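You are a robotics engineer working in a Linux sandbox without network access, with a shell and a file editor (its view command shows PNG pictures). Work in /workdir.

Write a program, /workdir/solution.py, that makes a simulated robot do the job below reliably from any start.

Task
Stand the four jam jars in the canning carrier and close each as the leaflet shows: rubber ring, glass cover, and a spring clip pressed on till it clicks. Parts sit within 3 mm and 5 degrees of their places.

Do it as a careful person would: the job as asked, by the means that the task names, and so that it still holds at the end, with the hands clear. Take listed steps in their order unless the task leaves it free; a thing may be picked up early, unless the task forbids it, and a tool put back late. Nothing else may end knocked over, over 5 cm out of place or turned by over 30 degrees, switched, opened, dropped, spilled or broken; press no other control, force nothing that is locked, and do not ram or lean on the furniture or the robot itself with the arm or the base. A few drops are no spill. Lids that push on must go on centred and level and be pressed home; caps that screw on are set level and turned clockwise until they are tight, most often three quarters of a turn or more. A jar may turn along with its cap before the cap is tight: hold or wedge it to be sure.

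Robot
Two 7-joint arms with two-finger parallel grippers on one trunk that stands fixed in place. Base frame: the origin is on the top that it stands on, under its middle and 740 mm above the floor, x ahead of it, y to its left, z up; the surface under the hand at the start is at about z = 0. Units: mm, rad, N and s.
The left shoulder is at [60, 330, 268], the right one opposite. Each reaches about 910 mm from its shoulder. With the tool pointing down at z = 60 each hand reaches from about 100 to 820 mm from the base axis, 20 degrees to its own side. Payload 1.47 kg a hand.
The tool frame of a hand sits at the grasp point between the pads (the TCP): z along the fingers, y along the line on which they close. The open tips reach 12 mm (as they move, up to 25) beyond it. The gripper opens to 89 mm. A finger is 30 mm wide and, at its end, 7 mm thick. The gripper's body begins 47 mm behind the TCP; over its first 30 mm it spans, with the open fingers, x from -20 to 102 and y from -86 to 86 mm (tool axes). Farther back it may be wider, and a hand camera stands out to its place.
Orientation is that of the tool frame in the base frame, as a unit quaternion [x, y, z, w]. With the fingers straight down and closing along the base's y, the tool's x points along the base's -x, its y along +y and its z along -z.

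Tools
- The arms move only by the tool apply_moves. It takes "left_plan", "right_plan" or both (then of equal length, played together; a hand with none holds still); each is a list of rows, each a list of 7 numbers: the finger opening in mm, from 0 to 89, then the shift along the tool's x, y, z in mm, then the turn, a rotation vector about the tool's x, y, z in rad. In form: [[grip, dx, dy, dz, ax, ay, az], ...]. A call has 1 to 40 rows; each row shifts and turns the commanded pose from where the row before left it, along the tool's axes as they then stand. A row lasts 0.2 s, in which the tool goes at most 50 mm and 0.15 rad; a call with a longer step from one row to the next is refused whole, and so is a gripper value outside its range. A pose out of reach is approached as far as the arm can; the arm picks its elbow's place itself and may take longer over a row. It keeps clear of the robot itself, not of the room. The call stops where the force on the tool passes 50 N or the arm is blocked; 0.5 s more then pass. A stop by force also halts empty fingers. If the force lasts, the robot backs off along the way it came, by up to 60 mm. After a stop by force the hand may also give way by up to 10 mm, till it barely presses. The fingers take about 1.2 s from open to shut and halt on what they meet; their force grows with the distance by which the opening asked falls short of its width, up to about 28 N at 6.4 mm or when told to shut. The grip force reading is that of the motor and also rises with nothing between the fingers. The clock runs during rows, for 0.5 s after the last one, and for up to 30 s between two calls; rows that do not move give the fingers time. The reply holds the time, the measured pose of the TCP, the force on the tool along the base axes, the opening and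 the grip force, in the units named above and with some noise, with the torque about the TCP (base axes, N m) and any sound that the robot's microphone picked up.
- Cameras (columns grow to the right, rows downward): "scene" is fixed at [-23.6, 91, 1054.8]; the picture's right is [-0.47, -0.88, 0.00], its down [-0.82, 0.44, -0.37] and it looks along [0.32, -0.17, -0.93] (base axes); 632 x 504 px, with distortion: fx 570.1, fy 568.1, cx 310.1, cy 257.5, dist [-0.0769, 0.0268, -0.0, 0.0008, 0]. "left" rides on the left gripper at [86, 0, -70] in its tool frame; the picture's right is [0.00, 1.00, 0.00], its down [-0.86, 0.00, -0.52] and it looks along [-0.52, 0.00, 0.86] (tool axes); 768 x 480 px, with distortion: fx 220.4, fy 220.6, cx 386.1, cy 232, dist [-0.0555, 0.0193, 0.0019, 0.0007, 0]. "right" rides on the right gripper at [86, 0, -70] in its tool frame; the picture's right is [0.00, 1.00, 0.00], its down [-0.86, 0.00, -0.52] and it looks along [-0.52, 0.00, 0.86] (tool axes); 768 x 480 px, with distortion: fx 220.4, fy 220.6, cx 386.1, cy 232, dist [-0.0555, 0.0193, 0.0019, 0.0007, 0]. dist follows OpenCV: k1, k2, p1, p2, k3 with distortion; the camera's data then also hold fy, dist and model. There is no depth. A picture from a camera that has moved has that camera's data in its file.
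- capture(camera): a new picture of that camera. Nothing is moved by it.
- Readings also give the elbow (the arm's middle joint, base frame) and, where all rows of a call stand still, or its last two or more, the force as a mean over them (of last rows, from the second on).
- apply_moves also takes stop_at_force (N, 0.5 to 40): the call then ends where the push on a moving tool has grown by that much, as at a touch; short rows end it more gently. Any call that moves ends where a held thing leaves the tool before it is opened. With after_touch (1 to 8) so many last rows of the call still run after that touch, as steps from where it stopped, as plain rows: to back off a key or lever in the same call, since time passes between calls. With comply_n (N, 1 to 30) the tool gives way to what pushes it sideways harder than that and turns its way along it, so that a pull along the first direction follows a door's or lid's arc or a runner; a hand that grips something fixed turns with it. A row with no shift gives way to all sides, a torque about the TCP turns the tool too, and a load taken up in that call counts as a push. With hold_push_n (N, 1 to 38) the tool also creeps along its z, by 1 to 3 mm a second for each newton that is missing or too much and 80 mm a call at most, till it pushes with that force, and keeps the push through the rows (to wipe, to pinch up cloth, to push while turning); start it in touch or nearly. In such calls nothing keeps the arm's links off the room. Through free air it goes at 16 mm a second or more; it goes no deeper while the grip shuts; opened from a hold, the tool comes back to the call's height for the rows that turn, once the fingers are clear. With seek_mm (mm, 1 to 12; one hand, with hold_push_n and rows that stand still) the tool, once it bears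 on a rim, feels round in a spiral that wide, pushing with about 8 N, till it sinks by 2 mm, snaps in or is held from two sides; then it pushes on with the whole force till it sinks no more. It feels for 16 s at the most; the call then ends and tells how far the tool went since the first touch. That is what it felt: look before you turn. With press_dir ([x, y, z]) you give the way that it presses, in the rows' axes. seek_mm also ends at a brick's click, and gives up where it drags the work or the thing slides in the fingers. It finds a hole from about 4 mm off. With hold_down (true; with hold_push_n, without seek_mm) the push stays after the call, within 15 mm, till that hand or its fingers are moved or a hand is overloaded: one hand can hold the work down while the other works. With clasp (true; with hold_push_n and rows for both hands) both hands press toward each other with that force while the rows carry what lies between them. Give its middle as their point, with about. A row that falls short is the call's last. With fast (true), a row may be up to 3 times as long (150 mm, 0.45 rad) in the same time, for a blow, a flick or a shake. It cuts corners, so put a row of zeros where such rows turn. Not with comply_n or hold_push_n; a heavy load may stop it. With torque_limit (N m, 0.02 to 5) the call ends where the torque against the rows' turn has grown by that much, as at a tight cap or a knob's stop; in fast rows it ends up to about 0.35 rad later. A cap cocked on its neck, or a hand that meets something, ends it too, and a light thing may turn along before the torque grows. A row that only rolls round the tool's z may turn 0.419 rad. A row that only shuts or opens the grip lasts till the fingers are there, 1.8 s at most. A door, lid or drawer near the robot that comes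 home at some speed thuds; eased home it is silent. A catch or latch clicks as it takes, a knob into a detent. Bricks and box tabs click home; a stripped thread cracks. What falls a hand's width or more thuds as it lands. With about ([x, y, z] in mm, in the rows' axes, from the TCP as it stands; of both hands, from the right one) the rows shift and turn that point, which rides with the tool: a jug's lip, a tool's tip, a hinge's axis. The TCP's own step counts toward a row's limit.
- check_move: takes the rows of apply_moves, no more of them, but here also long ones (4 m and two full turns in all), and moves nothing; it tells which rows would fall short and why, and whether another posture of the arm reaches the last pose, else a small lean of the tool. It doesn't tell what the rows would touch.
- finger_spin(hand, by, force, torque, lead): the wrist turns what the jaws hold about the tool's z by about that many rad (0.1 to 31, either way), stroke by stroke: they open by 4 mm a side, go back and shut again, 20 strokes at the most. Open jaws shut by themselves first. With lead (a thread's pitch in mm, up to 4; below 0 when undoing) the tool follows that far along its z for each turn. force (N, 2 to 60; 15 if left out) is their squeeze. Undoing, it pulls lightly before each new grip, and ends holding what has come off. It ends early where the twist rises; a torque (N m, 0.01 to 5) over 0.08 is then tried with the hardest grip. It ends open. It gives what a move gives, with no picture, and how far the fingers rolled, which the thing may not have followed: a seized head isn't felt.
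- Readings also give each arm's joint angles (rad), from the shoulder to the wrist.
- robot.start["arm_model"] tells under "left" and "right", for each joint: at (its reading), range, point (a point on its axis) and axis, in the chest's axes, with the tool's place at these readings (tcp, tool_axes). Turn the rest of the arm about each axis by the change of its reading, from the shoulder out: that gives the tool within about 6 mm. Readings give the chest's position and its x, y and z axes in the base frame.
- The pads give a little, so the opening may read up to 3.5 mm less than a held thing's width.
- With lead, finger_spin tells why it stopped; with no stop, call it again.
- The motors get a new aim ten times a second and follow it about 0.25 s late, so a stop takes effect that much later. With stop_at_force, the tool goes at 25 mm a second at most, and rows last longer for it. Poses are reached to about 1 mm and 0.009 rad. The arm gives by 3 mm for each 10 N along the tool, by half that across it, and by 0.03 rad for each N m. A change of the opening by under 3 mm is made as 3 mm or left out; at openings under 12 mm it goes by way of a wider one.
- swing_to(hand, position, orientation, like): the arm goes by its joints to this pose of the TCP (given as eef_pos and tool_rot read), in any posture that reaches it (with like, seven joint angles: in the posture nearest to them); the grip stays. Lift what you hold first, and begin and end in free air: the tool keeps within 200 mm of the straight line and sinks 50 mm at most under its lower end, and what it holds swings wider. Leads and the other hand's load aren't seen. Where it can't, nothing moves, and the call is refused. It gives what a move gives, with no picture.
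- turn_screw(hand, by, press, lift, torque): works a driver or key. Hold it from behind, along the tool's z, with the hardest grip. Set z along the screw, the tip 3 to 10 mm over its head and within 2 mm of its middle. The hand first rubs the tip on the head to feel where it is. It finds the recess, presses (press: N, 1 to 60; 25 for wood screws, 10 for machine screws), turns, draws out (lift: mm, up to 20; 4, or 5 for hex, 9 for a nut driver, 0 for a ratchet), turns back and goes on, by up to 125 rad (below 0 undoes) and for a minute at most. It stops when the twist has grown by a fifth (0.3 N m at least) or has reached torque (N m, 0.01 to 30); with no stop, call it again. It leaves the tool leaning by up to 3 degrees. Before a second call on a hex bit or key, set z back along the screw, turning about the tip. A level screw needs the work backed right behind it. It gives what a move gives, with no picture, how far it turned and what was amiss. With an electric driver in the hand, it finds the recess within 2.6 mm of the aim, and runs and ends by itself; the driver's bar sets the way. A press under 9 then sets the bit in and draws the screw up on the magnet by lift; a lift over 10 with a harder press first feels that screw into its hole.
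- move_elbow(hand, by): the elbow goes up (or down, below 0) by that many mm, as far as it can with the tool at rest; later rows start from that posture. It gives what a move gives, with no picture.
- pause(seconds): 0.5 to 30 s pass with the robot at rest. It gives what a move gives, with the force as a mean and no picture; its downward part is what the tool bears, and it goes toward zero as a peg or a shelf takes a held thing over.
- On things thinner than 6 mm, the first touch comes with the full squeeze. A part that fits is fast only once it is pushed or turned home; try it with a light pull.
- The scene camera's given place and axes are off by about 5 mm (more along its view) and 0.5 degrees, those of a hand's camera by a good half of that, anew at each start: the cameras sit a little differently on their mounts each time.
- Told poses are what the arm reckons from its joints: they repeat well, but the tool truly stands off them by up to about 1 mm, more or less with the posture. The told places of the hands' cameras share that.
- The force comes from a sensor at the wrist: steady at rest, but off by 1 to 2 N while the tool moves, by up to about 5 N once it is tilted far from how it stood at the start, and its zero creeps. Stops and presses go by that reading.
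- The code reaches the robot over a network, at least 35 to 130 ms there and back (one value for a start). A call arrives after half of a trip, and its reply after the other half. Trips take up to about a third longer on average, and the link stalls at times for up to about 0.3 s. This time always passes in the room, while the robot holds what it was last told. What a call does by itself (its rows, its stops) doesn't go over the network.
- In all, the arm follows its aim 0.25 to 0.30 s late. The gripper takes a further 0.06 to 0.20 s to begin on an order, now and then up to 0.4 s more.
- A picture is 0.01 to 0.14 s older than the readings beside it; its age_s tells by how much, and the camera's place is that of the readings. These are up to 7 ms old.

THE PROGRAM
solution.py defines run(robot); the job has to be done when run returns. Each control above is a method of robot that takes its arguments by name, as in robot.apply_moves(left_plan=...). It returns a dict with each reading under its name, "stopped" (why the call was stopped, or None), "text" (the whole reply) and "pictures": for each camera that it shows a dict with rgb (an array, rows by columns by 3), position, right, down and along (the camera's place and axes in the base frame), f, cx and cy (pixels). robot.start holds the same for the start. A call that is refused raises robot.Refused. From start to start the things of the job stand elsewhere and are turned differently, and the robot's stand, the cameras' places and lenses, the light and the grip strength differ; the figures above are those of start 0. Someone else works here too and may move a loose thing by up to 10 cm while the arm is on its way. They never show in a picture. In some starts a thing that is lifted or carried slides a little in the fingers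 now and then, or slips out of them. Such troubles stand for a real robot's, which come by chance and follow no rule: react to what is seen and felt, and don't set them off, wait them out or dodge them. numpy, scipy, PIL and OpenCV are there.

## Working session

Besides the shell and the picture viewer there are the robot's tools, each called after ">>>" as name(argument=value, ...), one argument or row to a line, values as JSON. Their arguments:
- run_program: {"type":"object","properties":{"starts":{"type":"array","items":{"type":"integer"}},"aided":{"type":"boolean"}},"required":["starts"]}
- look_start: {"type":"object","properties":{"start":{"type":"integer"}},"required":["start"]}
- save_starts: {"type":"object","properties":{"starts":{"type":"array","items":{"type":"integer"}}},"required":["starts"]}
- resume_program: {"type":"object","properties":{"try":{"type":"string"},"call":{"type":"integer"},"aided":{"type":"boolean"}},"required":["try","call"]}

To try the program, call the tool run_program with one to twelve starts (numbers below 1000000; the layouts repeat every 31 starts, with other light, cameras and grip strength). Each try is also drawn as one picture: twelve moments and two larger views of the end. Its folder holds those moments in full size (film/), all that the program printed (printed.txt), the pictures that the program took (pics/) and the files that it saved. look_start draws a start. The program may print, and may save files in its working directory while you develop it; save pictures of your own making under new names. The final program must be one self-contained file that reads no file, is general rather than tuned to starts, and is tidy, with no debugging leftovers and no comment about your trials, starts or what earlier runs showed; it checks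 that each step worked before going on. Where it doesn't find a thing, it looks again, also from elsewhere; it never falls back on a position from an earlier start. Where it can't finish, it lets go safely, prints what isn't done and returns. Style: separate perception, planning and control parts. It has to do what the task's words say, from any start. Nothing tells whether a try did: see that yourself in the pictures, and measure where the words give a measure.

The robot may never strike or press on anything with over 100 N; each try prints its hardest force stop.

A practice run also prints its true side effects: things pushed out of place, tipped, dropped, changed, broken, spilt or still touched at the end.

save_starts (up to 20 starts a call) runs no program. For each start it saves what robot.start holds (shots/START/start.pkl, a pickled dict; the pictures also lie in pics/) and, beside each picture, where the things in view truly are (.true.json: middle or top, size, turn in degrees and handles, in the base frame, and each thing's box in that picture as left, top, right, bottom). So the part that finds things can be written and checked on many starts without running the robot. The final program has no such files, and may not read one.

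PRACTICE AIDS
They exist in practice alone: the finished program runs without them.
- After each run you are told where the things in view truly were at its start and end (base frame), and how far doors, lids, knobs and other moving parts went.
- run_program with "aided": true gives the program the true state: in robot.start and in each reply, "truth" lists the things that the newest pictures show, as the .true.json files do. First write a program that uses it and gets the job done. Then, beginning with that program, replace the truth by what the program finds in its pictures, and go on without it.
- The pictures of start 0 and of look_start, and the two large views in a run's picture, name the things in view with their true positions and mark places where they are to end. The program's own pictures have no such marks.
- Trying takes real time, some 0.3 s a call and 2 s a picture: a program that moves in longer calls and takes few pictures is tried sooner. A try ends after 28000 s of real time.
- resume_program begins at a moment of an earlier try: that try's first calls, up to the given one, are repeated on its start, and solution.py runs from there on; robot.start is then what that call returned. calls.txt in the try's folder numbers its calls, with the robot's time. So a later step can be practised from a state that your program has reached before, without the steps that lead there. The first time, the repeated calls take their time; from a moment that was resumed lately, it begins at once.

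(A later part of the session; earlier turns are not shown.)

```bash
cd /workdir && cat src/a_geometry.py src/b_body.py src/c_parts.py
```

```text
"""Stand four jam jars in the canning carrier and close each with ring, cover and clip.

The file has five parts: geometry, the robot's body, perception, planning and control.
Lengths are in mm; angles are in degrees, except for those of the joints.
"""
import contextlib
import copy
import functools
import heapq
import itertools
from dataclasses import dataclass, field, replace

import cv2
import numpy as np
from scipy import ndimage
from scipy.optimize import least_squares
from scipy.spatial import ConvexHull, cKDTree
from scipy.spatial.transform import Rotation

# ======================================================================================
# Geometry: poses are 4 x 4 matrices; a part's frame lies in the middle of its underside
# ======================================================================================

inv = np.linalg.inv


def shift(x=0.0, y=0.0, z=0.0):
    pose = np.eye(4)
    pose[:3, 3] = x, y, z
    return pose


def _turn(degrees, i, j):
    c, s = np.cos(np.radians(degrees)), np.sin(np.radians(degrees))
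    pose = np.eye(4)
    pose[i, i], pose[i, j], pose[j, i], pose[j, j] = c, -s, s, c
    return pose


def roll(degrees):
    return _turn(degrees, 1, 2)


def pitch(degrees):
    return _turn(degrees, 2, 0)


def spin(degrees):
    return _turn(degrees, 0, 1)


def rigid(position, rotation):
    pose = shift(*position)
    pose[:3, :3] = rotation.as_matrix()
    return pose


def carry(pose, points):
    """Points given in the frame of a pose, or of each of several, in the outer frame."""
    return np.asarray(points, float) @ np.swapaxes(pose[..., :3, :3], -1, -2) + pose[..., None, :3, 3]


def heading(pose):
    return np.degrees(np.arctan2(pose[1, 0], pose[0, 0]))


def wrap(degrees, period=360):
    return (degrees + period / 2) % period - period / 2


def apart(a, b):
    """Distance between two poses as seen from above."""
    return float(np.hypot(*(a[:2, 3] - b[:2, 3])))


def misfit(a, b):
    """How far two upright poses are apart, and by how much their headings differ."""
    return apart(a, b), abs(wrap(heading(a) - heading(b)))


def beside(pose, x, y=0.0):
    """A pose moved on the level along its own x and y."""
    return shift(*spin(heading(pose))[:2, :2] @ (x, y)) @ pose


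def circle(radius, z, count=72):
    angles = np.linspace(0, 2 * np.pi, count, endpoint=False)
    return np.c_[radius * np.cos(angles), radius * np.sin(angles), np.full(count, z)]


def along(corners, spacing=1.5):
    """Points spread along a line through the corners, and the line's direction at each."""
    corners = np.array(corners, float)
    points, directions = [], []
    for a, b in zip(corners, corners[1:]):
        count = max(1, round(np.linalg.norm(b - a) / spacing))
        points += [a + (b - a) * (index + 0.5) / count for index in range(count)]
        directions += [(b - a) / np.linalg.norm(b - a)] * count
    return np.array(points), np.array(directions)


def balls_at(centres, radius):
    return np.c_[centres, np.full(len(centres), radius)]


def placed_balls(poses, balls):
    balls = np.asarray(balls, float)
    centres = carry(poses, balls[:, :3])
    return np.concatenate([centres, np.broadcast_to(balls[:, 3:], centres.shape[:-1] + (1,))], -1)


def ball_gaps(balls, others):
    """For each set of balls, its least distance from the other balls."""
    a, b = balls.astype(np.float32), np.swapaxes(others, -1, -2).astype(np.float32)
    squares = ((a[..., :3] ** 2).sum(-1, keepdims=True) + (b[..., :3, :] ** 2).sum(-2, keepdims=True)
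               - 2 * a[..., :3] @ b[..., :3, :])
    return (np.sqrt(np.maximum(squares, 0)) - a[..., 3:] - b[..., 3:, :]).min((1, 2))


NO_BALLS = np.zeros((0, 4))
DOWNWARD = roll(180)  # fingers straight down, camera on the side of +x


# ======================================================================================
# The robot's body: kinematics and shape
# ======================================================================================

HANDS = ("left", "right")
FINGER_HALF_WIDTH = 15
WRIST_BEHIND = 247
# The camera pole between the arms, as balls (x, y, z, radius): clamp, plate and rod.
POLE = np.array([(x, y, 22, 22) for x, y, _ in circle(29, 0, 10)] + [(0, 0, 55, 40), (-85, 0, 95, 35)]
                + [(x, y, 89, 14) for x in range(-58, 63, 20) for y in (-12, 12)]
                + [(-5 - 0.22 * min(z - 100, 650), 0, z, 26) for z in range(110, 1000, 30)], float)


def other(hand):
    return HANDS[1 - HANDS.index(hand)]


def tip_reach(opening):
    """How far the fingertips stand beyond the TCP; they swing forward as they shut."""
    return np.sqrt(55 ** 2 - (opening / 2 - 8.9) ** 2) - 29.8


def hand_balls(opening):
    """Balls (x, y, z, radius) in the tool's frame that fill fingers, gripper and camera."""
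    finger = [(12, 3.5, 3.5, 3.5), (11, 4.5, 11, 4.5), (10, 5.5, 21, 5.5), (8, 8, 34, 8),
              (3, 16, 48, 13), (0, 25, 62, 16), (0, 27, 78, 17)]
    balls = [(x, side * (opening / 2 + out), tip_reach(opening) - back, radius)
             for side in (-1, 1) for half, out, back, radius in finger for x in sorted({-half, 0, half})]
    body = [(0, -25, -78, 30), (0, 25, -78, 30), (0, -18, -115, 38), (0, 18, -115, 38), (0, 0, -160, 44),
            (0, 0, -200, 48), (0, 0, -245, 52), (-40, 0, -85, 18)]
    camera = [(94, -10, -74, 15), (94, 10, -74, 15), (77, -10, -84, 15), (77, 10, -84, 15), (55, 0, -105, 20)]
    return np.array(balls + body + camera)


class Chain:
    """Kinematics of one arm; every method works on many postures at once."""

    def __init__(self, start, hand):
        model, chest = start["arm_model"][hand], np.array(start["chest position"])
        self.rest, self.limits = np.array(model["at"]), np.array(model["range"])
        self.points = np.array(model["point"]) + chest
        self.axes = np.array(model["axis"]) / np.linalg.norm(model["axis"], axis=1)[:, None]
        self.tool = rigid(model["tcp"] + chest, Rotation.from_matrix(np.transpose(model["tool_axes"])))
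        self.shoulder = self.points[0]
        self.sense = np.sign(self.axes[0, 2])

    def forward(self, postures):
        """The tool's poses, and a point on each joint's axis and the axis itself."""
        pose = np.tile(np.eye(4), (len(postures), 1, 1))
        points, axes = [], []
        for joint, (point, axis) in enumerate(zip(self.points, self.axes)):
            points.append(pose[:, :3, :3] @ point + pose[:, :3, 3])
            axes.append(pose[:, :3, :3] @ axis)
            step = np.tile(np.eye(4), (len(postures), 1, 1))
            step[:, :3, :3] = Rotation.from_rotvec(np.outer(postures[:, joint] - self.rest[joint], axis)).as_matrix()
            step[:, :3, 3] = point - step[:, :3, :3] @ point
            pose = pose @ step
        return pose @ self.tool, np.stack(points, 1), np.stack(axes, 1)

    def seeds(self, poses):
        """Elbow-up postures that point at the poses."""
        wrist = poses[:, :2, 3] - WRIST_BEHIND * poses[:, :2, 2] - self.shoulder[:2]
        postures = np.tile([0, 0.2, 0, 2.0, 0, np.pi - 2.2, 0], (len(poses), 1))
        postures[:, 0] = self.sense * np.arctan2(wrist[:, 1], wrist[:, 0])
        rest = np.swapaxes(self.forward(postures)[0], 1, 2) @ poses
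        postures[:, 6] = self.sense * np.arctan2(rest[:, 1, 0] - rest[:, 0, 1], rest[:, 0, 0] + rest[:, 1, 1])
        return postures

    def solve(self, poses, seeds=None):
        """Postures near the seeds that reach the poses, and which of them do so well inside the limits."""
        postures = self.seeds(poses) if seeds is None else seeds.copy()
        mobility = np.array([1, 1, 0.1, 1, 0.6, 1, 1])
        searching = np.arange(len(poses))
        for _ in range(40):
            tool, points, axes = self.forward(postures[searching])
            goal = poses[searching]
            twist = Rotation.from_matrix(goal[:, :3, :3] @ np.swapaxes(tool[:, :3, :3], 1, 2)).as_rotvec()
            error = np.c_[goal[:, :3, 3] - tool[:, :3, 3], 200 * twist]
            jacobian = np.concatenate([np.cross(axes, tool[:, None, :3, 3] - points), 200 * axes], 2)
            weighted = jacobian * mobility[:, None]
            damped = np.swapaxes(jacobian, 1, 2) @ weighted + 25 * np.eye(6)
            step = (weighted @ np.linalg.solve(damped, error[..., None]))[..., 0]
            postures[searching] += step * 0.4 / np.maximum(np.abs(step).max(1, keepdims=True), 0.4)
            postures[:, 3] = np.clip(postures[:, 3], 0.65, self.limits[3, 1] - 0.07)
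            searching = searching[np.abs(error).max(1) > 0.2]
            if not len(searching):
                break
        postures = (postures + np.pi) % (2 * np.pi) - np.pi
        good = ((postures > self.limits[:, 0] + 0.06) & (postures < self.limits[:, 1] - 0.06)).all(1)
        good[searching] = False
        return postures, good

    def link_balls(self, points, axes):
        """Balls that fill the upper arm and the forearm, whose motors sit to one side of the joints."""
        shoulder, bend, elbow, wrist = (points[:, joint] for joint in (0, 2, 3, 4))
        aside = axes * self.sense
        upper, fore = bend - shoulder, wrist - elbow
        centres = ([shoulder + t * upper + out * aside[:, 1] for t, out in ((0, 72), (0.3, 76), (0.45, 15), (0.65, 0))]
                   + [(shoulder + 0.7 * upper + elbow) / 2, elbow, elbow - 58 * aside[:, 3]]
                   + [wrist - back * aside[:, 4] for back in (0, 60, 120, 180)]
                   + [elbow + 0.25 * fore - 55 * aside[:, 3], wrist - 220 * aside[:, 4] - 15 * aside[:, 3]]
                   + [wrist - back * aside[:, 4] - 45 * aside[:, 5] for back in (0, 70)])
        return np.concatenate([np.stack(centres, 1), np.full((len(points), len(centres), 1), 57)], 2)

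    def column_balls(self):
        """Balls that fill the column under the shoulder."""
        x, y, top = self.shoulder
        return np.array([[x, y, z, 54] for z in np.arange(20, top - 40, 20)] + [[x, y, 0, 66], [x, y, top, 62]])

    def keep_out(self):
        """Balls round the column that the robot lets no hand into."""
        x, y, top = self.shoulder
        return np.array([[x, y, z, np.interp(z, (60, 120, 240, top), (83, 73, 72, 66))]
                         for z in np.arange(20, top, 15)])

# ======================================================================================
# The parts: sizes, and the ways to hold them
# ======================================================================================

@dataclass(eq=False)
class Kind:
    name: str
    posts: list  # upright cylinders (x, y, radius, top) that fill the part
    turns: tuple  # spins that leave it looking the same
    bulk: np.ndarray = None  # balls (x, y, z, radius) that wrap it while it is carried
    seat: float = 0  # height of its frame when it is in its place
    rim: float = 0  # how far over its place it would catch on what it goes into or on to
    home: float = 0  # how far over its place it may come to rest if it has not caught there
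    hover: float = 0  # how far over it, or over its place, the hand stops to look

    @property
    def top(self):
        return max(post[3] for post in self.posts)


@dataclass(eq=False)
class Thing:
    kind: Kind
    pose: np.ndarray
    cost: float = 0.0  # for a place that a part may be put: the effort left from there
    stack: list = None  # for a part or a place in the carrier: the parts that sit well in that pocket
    examined: bool = False  # whether it has been looked at from several sides where it now is

    @property
    def middle(self):
        return carry(self.pose, [(-18 * (self.kind is LYING_CLIP), 0, 0)])[0, :2]


@dataclass(eq=False)
class Grip:
    hold: np.ndarray  # the tool in the part's frame
    width: float
    opening: float
    cost: float
    final: bool = True  # whether the part can be put in its place with it
    beyond: float = 4  # how far past its expected height the part may be lowered to find the bench
    overlap: float = 1  # how far the balls of the hand may reach into those of other things
    let_go: np.ndarray = field(default_factory=shift)  # the held part as it is let go, in the frame that it then takes

    @property
    def corners(self):
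        """The outer corners of the fingertips in the tool's frame."""
        return [(x, y, tip_reach(self.width)) for x in (-FINGER_HALF_WIDTH, FINGER_HALF_WIDTH)
                for y in (-self.opening / 2 - 5, self.opening / 2 + 5)]

    @property
    def floor(self):
        """The height of the fingers' lowest corner in the part's frame."""
        return carry(self.hold, self.corners)[:, 2].min()


POCKETS = [(x, y) for x in (42.7, -42.7) for y in (42.7, -42.7)]  # the carrier's handles lie on its x axis
POCKET_RADIUS, POCKET_RIM = 31, 25
RACK_TOP = 15
ANY_TURN = tuple(range(0, 360, 15))
CLIP_HALF = [(30.5, 0), (27.8, 3.5), (29.2, 6), (29.2, 26.3), (11, 26.3), (8.5, 35.5), (0, 36.5)]
CLIP_PROFILE = np.array([(0, y, z) for y, z in CLIP_HALF] + [(0, -y, z) for y, z in CLIP_HALF[-2::-1]])
JAR_LAID = shift(-37.5, 0, 27) @ pitch(90)  # the jar's frame in that of a lying jar, whose mouth points to +x
CLIP_LAID = shift(z=7) @ pitch(-90)  # the clip's frame in that of a lying clip, whose hump points to -x
CLIP_UPTURNED = shift(z=37) @ pitch(180)  # and in that of a clip that rests on its hump

CARRIER = Kind("carrier", [(0, 0, 98, 5)] + [(x, y, POCKET_RADIUS + 1.5, POCKET_RIM) for x, y in POCKETS]
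               + [(x, y, 7, 65) for x in (-99, 99) for y in range(-20, 21, 8)], (0, 180))
RACK = Kind("rack", [(x, y, 4, RACK_TOP) for x in (-11, 11) for y in range(-42, 43, 7)]
            + [(x, y, 16, 5) for x in (-30, 0, 30) for y in (-30, 0, 30)], (0,))  # as much as lies under one ring
JAR = Kind("jar", [(0, 0, 27, 68), (0, 0, 20.5, 75)], ANY_TURN, seat=5, rim=20, home=5, hover=105,
           bulk=np.vstack([balls_at(circle(18, 6, 8), 9), balls_at([(0, 0, 25), (0, 0, 42), (0, 0, 58)], 27)]))
LYING_JAR = Kind("jar", [(x, y, 15, 54) for x in (-24, 0, 24) for y in (-13, 13)], (0,), hover=90,
                 bulk=placed_balls(JAR_LAID, JAR.bulk))
RING = Kind("ring", [(0, 0, 27.3, 3), (-31, 0, 5, 3)], (0,), seat=73, rim=7, home=3, hover=55,
            bulk=balls_at(circle(24.3, 1.5, 30), 3.5))  # its tab points to -x
COVER = Kind("cover", [(0, 0, 27.5, 12)], ANY_TURN, seat=76, rim=4, home=1.5, hover=60,
             bulk=np.vstack([balls_at(circle(21, 6, 12), 8), [(0, 0, 10, 15)]]))
UPTURNED_COVER = replace(COVER, seat=0)
CLIP = Kind("clip", [(0, y, 8, 37 if abs(y) < 10 else 28) for y in (-23, -14, -4, 4, 14, 23)], (0, 180),
            seat=63, rim=25, home=12, hover=75, bulk=balls_at(along(CLIP_PROFILE, 9)[0], 7))  # its legs are at +y, -y
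LYING_CLIP = Kind("clip", [(x, y, 5, 14) for x, y, _ in carry(CLIP_LAID, along(CLIP_PROFILE, 9)[0])], (0,),
                  hover=65, bulk=placed_balls(CLIP_LAID, CLIP.bulk))
UPTURNED_CLIP = Kind("clip", [(0, y, 8, 37 if abs(y) > 20 else 11) for y in (-24, -12, 0, 12, 24)], (0, 180),
                     hover=70, bulk=placed_balls(CLIP_UPTURNED, CLIP.bulk))
STEPS = (JAR, RING, COVER, CLIP)
AS_IT_STANDS = {LYING_CLIP: CLIP_LAID, UPTURNED_CLIP: CLIP_UPTURNED}
RIGHTED_FROM = {JAR: LYING_JAR, COVER: UPTURNED_COVER, CLIP: LYING_CLIP, LYING_CLIP: UPTURNED_CLIP}


def dipped(lead, height, dip=14):
    """A ring over its place, its far side so far ahead of that and so high, and its tab raised."""
    return shift(27.3 + lead, 0, height) @ pitch(dip) @ shift(-27.3)


def make_grip(point, tilt, width, opening, depth=None, floor=None, across=0.0, yaw=0.0, cost=0.0, **more):
    """Pads on both sides of a point, either a given depth past it or down to a given height.

    With a tilt above zero the hand leans away from its camera.
    """
    if depth is None:
        angle = np.radians(tilt)
        depth = (point[2] - floor - FINGER_HALF_WIDTH * abs(np.sin(angle)) - across * np.sin(angle)) / np.cos(angle)
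    hold = shift(*point) @ spin(yaw) @ DOWNWARD @ pitch(tilt) @ shift(-across, 0, depth - tip_reach(width))
    return Grip(hold, width, opening, cost, **more)


def low_grip(point, tilt, width, opening, floor, **more):
    """A grip on a flat part, which a leaning finger meets with its lower corner."""
    return make_grip(point, tilt, width, opening, floor=floor, across=np.clip(-tilt / 3, -9, 9), **more)


def flipping_grip():
    """Turned on to its edge and a little farther, and let go there, an upturned cover falls over the right way up."""
    tipped = pitch(110) @ shift(z=-6)
    rim = carry(tipped, circle(27.5, 12))
    foot = rim[rim[:, 2].argmin()]
    return low_grip((0, 0, 10), 65, 55, 72, 2.5, beyond=0, let_go=shift(-27.5, 0, 3) @ shift(*-foot) @ tipped)


def wall_grip(angle):
    """A leaning grip on the wall of a ring, to fetch one that lies too far out to be taken by its tab."""
    wall = carry(spin(angle), [(0, 24.3, 1.5)])[0]
    return make_grip(wall, 30, 6, 22, floor=0, across=-12, yaw=angle, cost=8, final=False, beyond=2)


TILTS = (0, 15, -15, 30, -30, 45)
GRIPS = {
    JAR: [make_grip((0, 0, 66), tilt, 54, 78, depth=24, cost=abs(tilt) / 8 + 3 * (tilt < 0))
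          for tilt in TILTS],
    RING: [make_grip((-29.2, 0, 3), tilt, 10, 20, floor=floor, across=FINGER_HALF_WIDTH, cost=cost, beyond=0)
           for tilt, floor, cost in ((0, -3, 0), (-8, -3.5, 0), (-18, -3.5, 3), (10, -7.5, 3), (-32, -3.5, 6),
                                     (0, 0, 7), (-8, 0, 7), (-20, 0, 9))]
    + [wall_grip(angle) for angle in range(135, 406, 45)],
    COVER: [low_grip((0, 0, 10), tilt, 55, 72, 2.5, cost=abs(tilt) / 6) for tilt in TILTS],
    CLIP: [make_grip((0, 0, 32), 0, 21.6, 32, floor=28.3, beyond=-1)],
    LYING_CLIP: sorted([low_grip((-15, 0, 10), tilt, 61, 76, 2, yaw=yaw, cost=abs(tilt) / 10)
                        for tilt in TILTS for yaw in (0, 180)]
                       + [low_grip((-31.7, 0, 10), tilt, 10.5, 26, 2, yaw=yaw, cost=2 + abs(tilt) / 10)
                          for tilt in TILTS for yaw in (90, 270)]
                       + [low_grip((-9, y, 10), tilt, 3, 22, 2, yaw=yaw, cost=8 + abs(tilt) / 10)
                          for y in (-29.2, 29.2) for tilt in (0, 20) for yaw in (0, 180)], key=lambda grip: grip.cost),
}
GRIPS[LYING_JAR] = [make_grip((0, 0, 27), tilt, 54, 78, depth=12, yaw=yaw, cost=abs(tilt) / 8)
                    for tilt in TILTS for yaw in (0, 180)]
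GRIPS[UPTURNED_COVER] = GRIPS[COVER]
GRIPS[UPTURNED_CLIP] = [low_grip((0, 0, 30), tilt, 61, 76, 18, cost=abs(tilt) / 10) for tilt in TILTS]
RIGHTING_GRIPS = {
    # Taken by its middle with the hand leaning over its mouth, a lying jar can be stood up.
    LYING_JAR: [make_grip((3, 0, 27), tilt, 54, 78, depth=12, yaw=180 * (tilt > 0), cost=cost, let_go=inv(JAR_LAID))
                for tilt, cost in ((55, 0), (-30, 0), (45, 1), (-20, 2))],
    # Taken by its legs with the hand leaning over its hump, a lying clip can be turned on to its feet.
    LYING_CLIP: [make_grip((-21, 0, 1.5), tilt, 61, 76, depth=0, across=-FINGER_HALF_WIDTH, cost=cost,
                           let_go=inv(CLIP_LAID)) for tilt, cost in ((55, 0), (62, 1))],
    # Tipped well over and let go, an upturned clip falls on its side.
    UPTURNED_CLIP: [low_grip((0, 0, 30), tilt, 61, 76, 20, yaw=180, cost=abs(tilt) / 10, beyond=0,
                             let_go=shift(-36, 0, 1) @ pitch(50) @ shift(-7)) for tilt in (0, -15, -30, 15)],
    UPTURNED_COVER: [flipping_grip()],
}

# Where a part that lies any way round can be pinched: the width there, and frames whose y is the line of closing.
ROUND_ABOUT = [spin(turn) for turn in range(0, 360, 20)]
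PINCHES = {
    RING: {3: [turn @ shift(24.3, 0, 1.5) @ roll(90) for turn in ROUND_ABOUT],
           6: [turn @ shift(0, 24.3, 1.5) for turn in ROUND_ABOUT]},
    COVER: {12: [turn @ shift(25, 0, 6) @ roll(90) for turn in ROUND_ABOUT],
            55: [turn @ shift(z=6) for turn in ROUND_ABOUT[:9]]},
    CLIP: {3: [shift(0, y, z) for y in (-29.2, 29.2) for z in (8, 18)]
           + [shift(0, y, 26.3) @ roll(90) for y in (-20, 20)],
           14: [shift(*point) @ spin(90) for point in along(CLIP_PROFILE, 10)[0]],
           21.6: [shift(z=32)], 61: [shift(z=10), shift(z=20)]},
}
```

```bash
cd /workdir && cat src/g_job.py
```

```text
# ======================================================================================
# The job
# ======================================================================================

# Where the left hand goes to look over the bench (x, y, z, turn); the right hand mirrors it.
OVERVIEW = [(380, 90, 330, 175), (380, 290, 330, -150), (380, 290, 330, -90),
            (340, 300, 330, -35), (410, 190, 330, 15), (360, 60, 330, 30)]
CLOSER_LOOKS = [(220, 120, 220, -20), (330, 30, 220, -60), (520, 60, 220, 140), (600, 200, 220, -170),
                (520, 330, 220, -120), (430, 560, 220, -100), (260, 620, 220, -50), (260, 620, 220, 20)]
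MOST_MOVES, MOST_TROUBLES, MOST_LOOKS, MOST_RESCUES = 40, 10, 5, 4  # for each kind of part
FARTHEST_FALL = 200
# How far a part may seem to sit from its place, in mm and degrees. A cover that is felt to be home is centred by the
# jar's neck, more exactly than glass can be measured.
GOOD_FIT, FAIR_FIT, COVER_FIT = (2.2, 3.5), (3.0, 5.0), (4.0, 5.0)


class Job:
    def __init__(self, robot):
        self.world = World()
        self.planner = Planner(robot.start, self.world)
        self.arms = {hand: Arm(robot, hand, self.planner) for hand in HANDS}
        self.misses = []  # spots at which a part was looked for in vain
        self.corrections = 0

    def arm(self, hand):
        """Gets the other arm out of the way, so that this one can work."""
        if self.planner.working != hand:
            self.park(other(hand))
            self.planner.working = hand
        return self.arms[hand]

    def park(self, hand):
        arm = self.arms[hand]
        try:
            arm.travel(*self.planner.parking[hand])
        except Trouble:
            arm.rise(80)
            arm.travel(*self.planner.parking[hand])
        self.planner.rest(hand, arm.posture)

    def hands_in_turn(self):
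        return sorted(HANDS, key=lambda hand: hand != self.planner.working)

    # ---- getting to know the bench

    def survey(self, stations):
        views = []
        for hand in self.hands_in_turn():
            arm, side = self.arm(hand), 1 if hand == "left" else -1
            arm.fingers(88)
            for x, y, z, turn in stations:
                poses = [shift(x + more, side * y, z) @ spin(side * turn) @ DOWNWARD for more in (0, 50, -50)]
                views.append(arm.look_from(np.array(poses)))
        return [view.past(self.world.load()) for view in views if view]

    def calibrate_cameras(self, carrier):
        """Calibrates both cameras on the carrier, which stands near the given pose; tells whether that worked."""
        self.world.carrier = Thing(CARRIER, carrier)
        for hand in self.hands_in_turn():
            for height, turns in ((160, (100, 0, -100)), (130, (-50, 50, 150))):
                pose = calibrate(self.arm(hand).look_around(carrier[:2, 3], height, turns), carrier)
                if pose is not None:
                    carrier = self.world.carrier.pose = pose
                    break
            else:
                return False
        return True

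    def get_bearings(self):
        for stations in (OVERVIEW, OVERVIEW + CLOSER_LOOKS, OVERVIEW):
            views = self.survey(stations)
            learn_bench_colour(views)
            self.world.room = find_backdrop(views) or self.world.room
            carrier = spot_carrier(views)
            if carrier is not None and self.calibrate_cameras(carrier):
                self.world.room = find_backdrop(views) or self.world.room
                if not self.find_loose_parts(views):
                    self.find_loose_parts(views + self.survey(CLOSER_LOOKS))
                return
        raise Trouble("the carrier was not found")

    def take_stock(self, views):
        """Finds all loose parts anew; a missing one is looked for in the carrier, then from other places."""
        for _ in range(MOST_RESCUES):
            if self.find_loose_parts(views, FARTHEST_FALL):
                return
            kind = self.world.step()
            fallen = self.world.unseen(kind) and self.find_fallen(kind)
            if not (fallen and self.rescue(fallen)):
                break
            views = self.survey(OVERVIEW)
        self.find_loose_parts(views + self.survey(CLOSER_LOOKS))

    def is_new(self, part):
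        """Whether a part that seems to be there has not been gone for in vain before; a single miss may be chance."""
        return sum(np.linalg.norm(part.middle - spot) < 20 for spot in self.misses) < 2

    def find_loose_parts(self, views, farthest=np.inf):
        """Looks for parts up to a distance from where things have been seen; tells whether all are accounted for."""
        world, chart = self.world, Chart(views, *BENCH)
        world.loose = [part for part in world.loose if part.stack is not None]
        for kind in STEPS:
            world.on_bench += [thing.middle for thing in world.things()]
            if world.unseen(kind):
                self.gather(chart, kind, farthest)
            if kind is RING and not world.rack:
                world.rack = [Thing(RACK, part.pose @ shift(z=-RACK_TOP)) for part in world.loose
                              if part.kind is RING and part.pose[2, 3] > RACK_TOP / 2]
        world.on_bench += [thing.middle for thing in world.things()]
        return not any(map(world.unseen, STEPS))

    def gather(self, chart, kind, farthest):
        """Notes the loose parts of one kind; where the chart leaves a doubt, a hand goes and looks."""
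        world, looked_at = self.world, []

        def is_plausible(part):
            taken = looked_at + [known.middle for known in world.loose if known.kind.name == kind.name]
            return (self.is_new(part) and self.planner.is_free(part) and world.remoteness(part.middle) < farthest
                    and all(np.linalg.norm(part.middle - spot) > 40 for spot in taken))

        for part, sure in find_parts(chart, kind.name, is_plausible, lambda part: world.remoteness(part.middle)):
            spot = part.middle
            if sure or (self.examine(self.arm(self.planner.hand_for(spot)), part) and is_plausible(part)):
                world.loose.append(part)
            else:
                looked_at.append(spot)
            if not world.unseen(kind) or len(looked_at) == MOST_LOOKS:
                return

    def examine(self, arm, part, views=()):
        """Looks at a part from several sides, and notes how it lies; tells whether it is there at all."""
        views = [*views, *arm.look_around(part.middle, part.pose[2, 3] + part.kind.top + 120, (70, 0, -70))]
        found = identify(views, part) if views else None
        if found:
            (part.kind, part.pose), part.examined = found, True
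        else:
            self.misses += [part.middle] * (2 if views else 1)
        return bool(found)

    # ---- taking a part

    def sight(self, arm, part, expected, again=False):
        """Measures a part that the hand is going for; one that lies otherwise than expected calls for a new plan."""
        view = arm.look()
        pose = (refine if again and part.examined else measure)([view], part.kind, expected)
        if pose is None or (apart(pose, expected) > 4.5 and not part.examined):
            arm.rise(np.clip(140 - arm.aim[2, 3], 0, 80))
            if not part.examined and self.examine(arm, part, [view]):
                raise Replan(f"a {part.kind.name} is not quite where it was seen")
            self.misses += [part.middle] * part.examined
            raise Trouble(f"a {part.kind.name} is not where it was seen")
        if part.kind is COVER and is_upturned(view, pose):
            part.kind, part.pose = UPTURNED_COVER, pose
            raise Replan("a cover lies upside down")
        return pose

    def pick(self, arm, visit, grip):
        part, pose = visit.target, visit.pose
        arm.fingers(grip.opening)
        arm.travel(visit.hover, visit.posture)
        if part.stack is None:  # a part in the carrier has just been measured from several sides
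            pose = self.sight(arm, part, pose)
            arm.descend(shift(z=part.kind.top - grip.floor + 6) @ pose @ grip.hold)
            pose = self.sight(arm, part, pose, again=True)
        over_ring = 2 * (part.kind is COVER and part.stack is not None)
        arm.descend(shift(z=over_ring) @ pose @ grip.hold)
        view = arm.look()
        part.pose = refine([view], part.kind, pose, reach=2, turn=3)
        # The pads centre the part and square it up between them; along them it stays where it is.
        x, _, z, _ = (inv(view.tool) @ part.pose @ grip.hold)[:, 3]
        if not arm.grasp(part.kind, grip, grip.hold @ shift(-x, 0, -z)):
            self.misses.append(part.middle)
            raise Trouble(f"the fingers missed a {part.kind.name}")
        self.world.loose.remove(part)
        arm.rise(part.kind.hover)
        self.check_hold(arm)

    def check_hold(self, arm):
        """Notes how the part sits in the hand, and gives the view past it."""
        view = arm.look()
        pose = measure_in_hand(view, arm.kind, view.tool @ inv(arm.hold))
        if pose is not None:
            arm.hold = inv(pose) @ view.tool
        return view.past(placed_balls(view.tool @ inv(arm.hold), arm.kind.bulk))

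    # ---- putting it down

    def sight_seat(self, views, place):
        """Measures the carrier and what the part is to go on, and gives the part's place as seen from here."""
        past_load = [view.past(self.world.load()) for view in views]
        for thing, seeing in zip([self.world.carrier, *place.stack[-1:]], (past_load, views)):
            pose = measure(seeing, thing.kind, thing.pose, 5, 3)
            if pose is None:
                if thing in place.stack:
                    place.stack.pop()
                raise Trouble(f"the {thing.kind.name} is not where it was seen")
            thing.pose = pose
        return self.world.seat(place.stack, place.kind).pose

    def put_in_place(self, arm, visit, grip):
        place, kind, views = visit.target, arm.kind, []
        turn = inv(place.pose) @ visit.pose
        for height in (kind.rim + 13, kind.rim + 8):
            views.append(self.check_hold(arm))
            seat = self.sight_seat(views, place)
            arm.descend(shift(z=height) @ seat @ turn @ arm.hold)
        if not arm.feel_home(seat @ turn @ arm.hold):
            raise Trouble(f"a {kind.name} did not go home in its place")
        arm.release(grip.opening, kind.hover)
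        if kind is CLIP:
            place.stack.append(Thing(kind, seat, stack=place.stack))
        else:
            self.inspect(arm, replace(place, pose=seat))

    def inspect(self, arm, place):
        """Measures a part that has been let go in its place; one that sits badly is noted as still loose."""
        kind, views = place.kind, [arm.look()]
        limits = COVER_FIT if kind is COVER else GOOD_FIT if self.corrections < 4 else FAIR_FIT
        for turns in ((), (70, -70)):
            views += arm.look_around(place.middle, 190, turns)
            pose = measure(views, kind, place.pose, reach=8, turn=15)
            if pose is not None and np.less(misfit(pose, place.pose), limits).all():
                place.stack.append(Thing(kind, pose, stack=place.stack))
                return
        if pose is None:
            raise Trouble(f"a {kind.name} is not in its place")
        self.note_misplaced(place, pose, views)
        self.corrections += 1

    def note_misplaced(self, place, pose, views):
        self.world.loose.append(replace(place, pose=measure_perched(views, pose) if place.kind is RING else pose))

    def put_on_bench(self, arm, visit, grip):
        kind = visit.target.kind
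        self.check_hold(arm)
        goal = visit.pose @ grip.let_go @ arm.hold
        arm.descend(shift(z=7) @ goal)
        arm.set_down(goal, grip.beyond)
        arm.release(grip.opening, kind.hover)
        self.world.loose.append(replace(visit.target, pose=refine([arm.look()], kind, visit.pose), cost=0))

    # ---- getting out of trouble

    def free_hand(self, move):
        """Gets the working hand clear; tells whether it held a part and could put that down on the bench."""
        arm = self.arms[self.planner.working]
        if arm.kind:
            try:
                visit = self.planner.way_back(move)
                arm.rise(np.clip(max(move.pick.hover[2, 3], move.place.hover[2, 3]) - arm.aim[2, 3], 0, arm.kind.hover))
                arm.travel(visit.hover, visit.posture)
                self.put_on_bench(arm, visit, replace(move.grip, let_go=np.eye(4)))
                return True
            except Trouble:
                arm.put_down_here()
        arm.release(max(arm.opening, move.grip.opening), np.clip(150 - arm.aim[2, 3], 0, 110))
        return False

    def check_carrier(self, arm, overview):
        """Measures the carrier anew, also if it has been moved."""
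        for guess in (self.world.carrier.pose, spot_carrier(overview)):
            if guess is not None:
                guess = shift(*guess[:3, 3]) @ spin(heading(self.world.carrier.pose))
                views = arm.look_around(guess[:2, 3], 190, (70, -70))
                pose = locate_carrier([view.past(self.world.load()) for view in views], guess)
                if pose is not None:
                    self.world.move_carrier(pose)
                    return

    def search_places(self, arm, kind):
        """Looks whether a part has got to one of the open places; it is then taken up again and put there properly."""
        self.world.loose = [part for part in self.world.loose if part.stack is None]
        for place in self.world.open_places(kind):
            views = arm.look_around(place.middle, 190, (-70, 0, 70))
            pose = find_in_place(views, place)
            if pose is not None and self.is_new(place):
                self.note_misplaced(place, pose, views)

    def find_fallen(self, kind):
        """A part of this kind that has fallen into the carrier or against it, or None."""
        carrier = self.world.carrier
        arm = self.arm(self.planner.hand_for(carrier.middle))
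        views = [view.past(self.world.load()) for side in range(0, 360, 90) if kind in WIRES
                 for view in arm.look_around((carrier.pose @ spin(side) @ shift(55))[:2, 3], 175, (70, -70))]
        return find_stray(views, kind, self.world) if views else None

    def rescue(self, part):
        """Tries to get a part that no usual grip can take on to the open bench; tells whether there was a way."""
        kind, pose, move = part.kind, part.pose, self.planner.rescue(part)
        if move is None:
            return False
        arm, grip, opening = self.arm(move.hand), move.grip, move.grip.opening
        with contextlib.suppress(Trouble):
            arm.fingers(opening)
            arm.travel(move.pick.hover, move.pick.posture)
            for tool in (move.pick.hover @ shift(z=-35), pose @ grip.hold @ shift(z=-35), pose @ grip.hold):
                arm.descend(tool)
            if arm.grasp(kind, grip, grip.hold) and not arm.glide(move.pick.hover, 5, touch=10):
                arm.travel(move.place.hover, move.place.posture)
                arm.put_down_here()
                opening = max(opening, 50)
        self.planner.shun(move.hand, move.pick.hover)
        arm.release(opening, 0)
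        arm.glide(arm.aim @ shift(z=-35))
        arm.rise(max(0, 150 - arm.aim[2, 3]))
        return True

    def dislodge(self, kind):
        """Rescues the parts for which there is no move; one that is out of reach altogether may be no part at all."""
        for part in [part for part in self.world.loose if part.kind.name == kind.name]:
            self.world.loose.remove(part)
            if not (kind in PINCHES and self.rescue(Thing(kind, part.pose @ AS_IT_STANDS.get(part.kind, np.eye(4))))):
                self.misses += [part.middle] * 2

    def recover(self, move):
        """Looks at everything anew; at the carrier too if the hand had got as far as that."""
        at_carrier = apart(self.arms[self.planner.working].pose, self.world.carrier.pose) < 150
        put_back = self.free_hand(move)
        views = self.survey(OVERVIEW)
        if at_carrier:
            kind = self.world.step()
            self.check_carrier(self.arm(move.hand), views)
            if not put_back or kind.name != move.pick.target.kind.name:
                self.search_places(self.arm(move.hand), kind)
        self.take_stock(views)

    # ---- the steps

    def next_move(self, kind):
        move = None if any(self.world.stacks) else self.planner.early_move()
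        for attempt in range(4):
            if attempt > 1:
                self.dislodge(kind)
            if attempt:
                self.planner.shunned.clear()
                self.take_stock(self.survey(OVERVIEW))
            move = move or self.planner.next_move(*self.world.work_for(kind))
            if move:
                return move
        raise Trouble(f"no {kind.name} was found that can be brought to its place")

    def carry_out(self, move):
        arm = self.arm(move.hand)
        if not self.planner.can_carry(move):
            raise Replan("there is no free way for the part")
        self.pick(arm, move.pick, move.grip)
        arm.travel(move.place.hover, move.place.posture)
        put = self.put_on_bench if move.place.target.stack is None else self.put_in_place
        put(arm, move.place, move.grip)
        self.planner.shunned.clear()

    def fill(self, kind):
        """Puts a part of this kind in each of the four places; an earlier part that has come off is put back first."""
        troubles, self.misses = 0, []
        for _ in range(MOST_MOVES):
            move = self.next_move(self.world.step())
            try:
                self.carry_out(move)
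            except Replan:
                self.free_hand(move)
            except Trouble:
                troubles += 1
                self.recover(move)
                if troubles == MOST_TROUBLES:
                    raise
            if not self.world.missing(kind):
                return
        raise Trouble(f"the {kind.name}s took too many moves")

    def true_up(self):
        """Pressing on the clips may have jolted a ring round; its jar is then turned half of that back, by its clip."""
        world = self.world
        views = self.arm(self.planner.working).look_around(world.carrier.middle, 175, (100, 30, -30, -100))
        for stack in world.stacks:
            _, ring, _, clip = stack
            place = world.seat(stack, RING).pose
            askew = wrap(heading(measure_tab(views, ring.pose)) - heading(place))
            move = abs(askew) > FAIR_FIT[1] - 2 and cheapest(self.planner.moves([clip], [clip]))
            if move:
                arm = self.arm(move.hand)
                arm.fingers(move.grip.opening)
                arm.travel(move.pick.hover, move.pick.posture)
                arm.descend(shift(z=0.5) @ move.pick.pose @ move.grip.hold)
                arm.fingers(move.grip.width - 5)
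                arm.glide(arm.aim @ spin(np.clip(askew / 2, -3.5, 3.5)))
                arm.release(move.grip.opening, CLIP.hover)

    def work(self):
        self.get_bearings()
        for kind in STEPS:
            if kind is RING:
                self.planner.choose_tab_turn()
            self.fill(kind)
        self.true_up()

    def withdraw(self):
        try:
            self.park(self.planner.working)
        except Trouble:
            self.arms[self.planner.working].rise(60)


def run(robot):
    job = Job(robot)
    try:
        job.work()
    except Trouble as trouble:
        missing = ", ".join(f"{job.world.missing(kind)} of the {kind.name}s"
                            for kind in STEPS if job.world.missing(kind))
        print(f"Not done, because {trouble}. Not in place: {missing or 'nothing'}.")
    job.withdraw()
```

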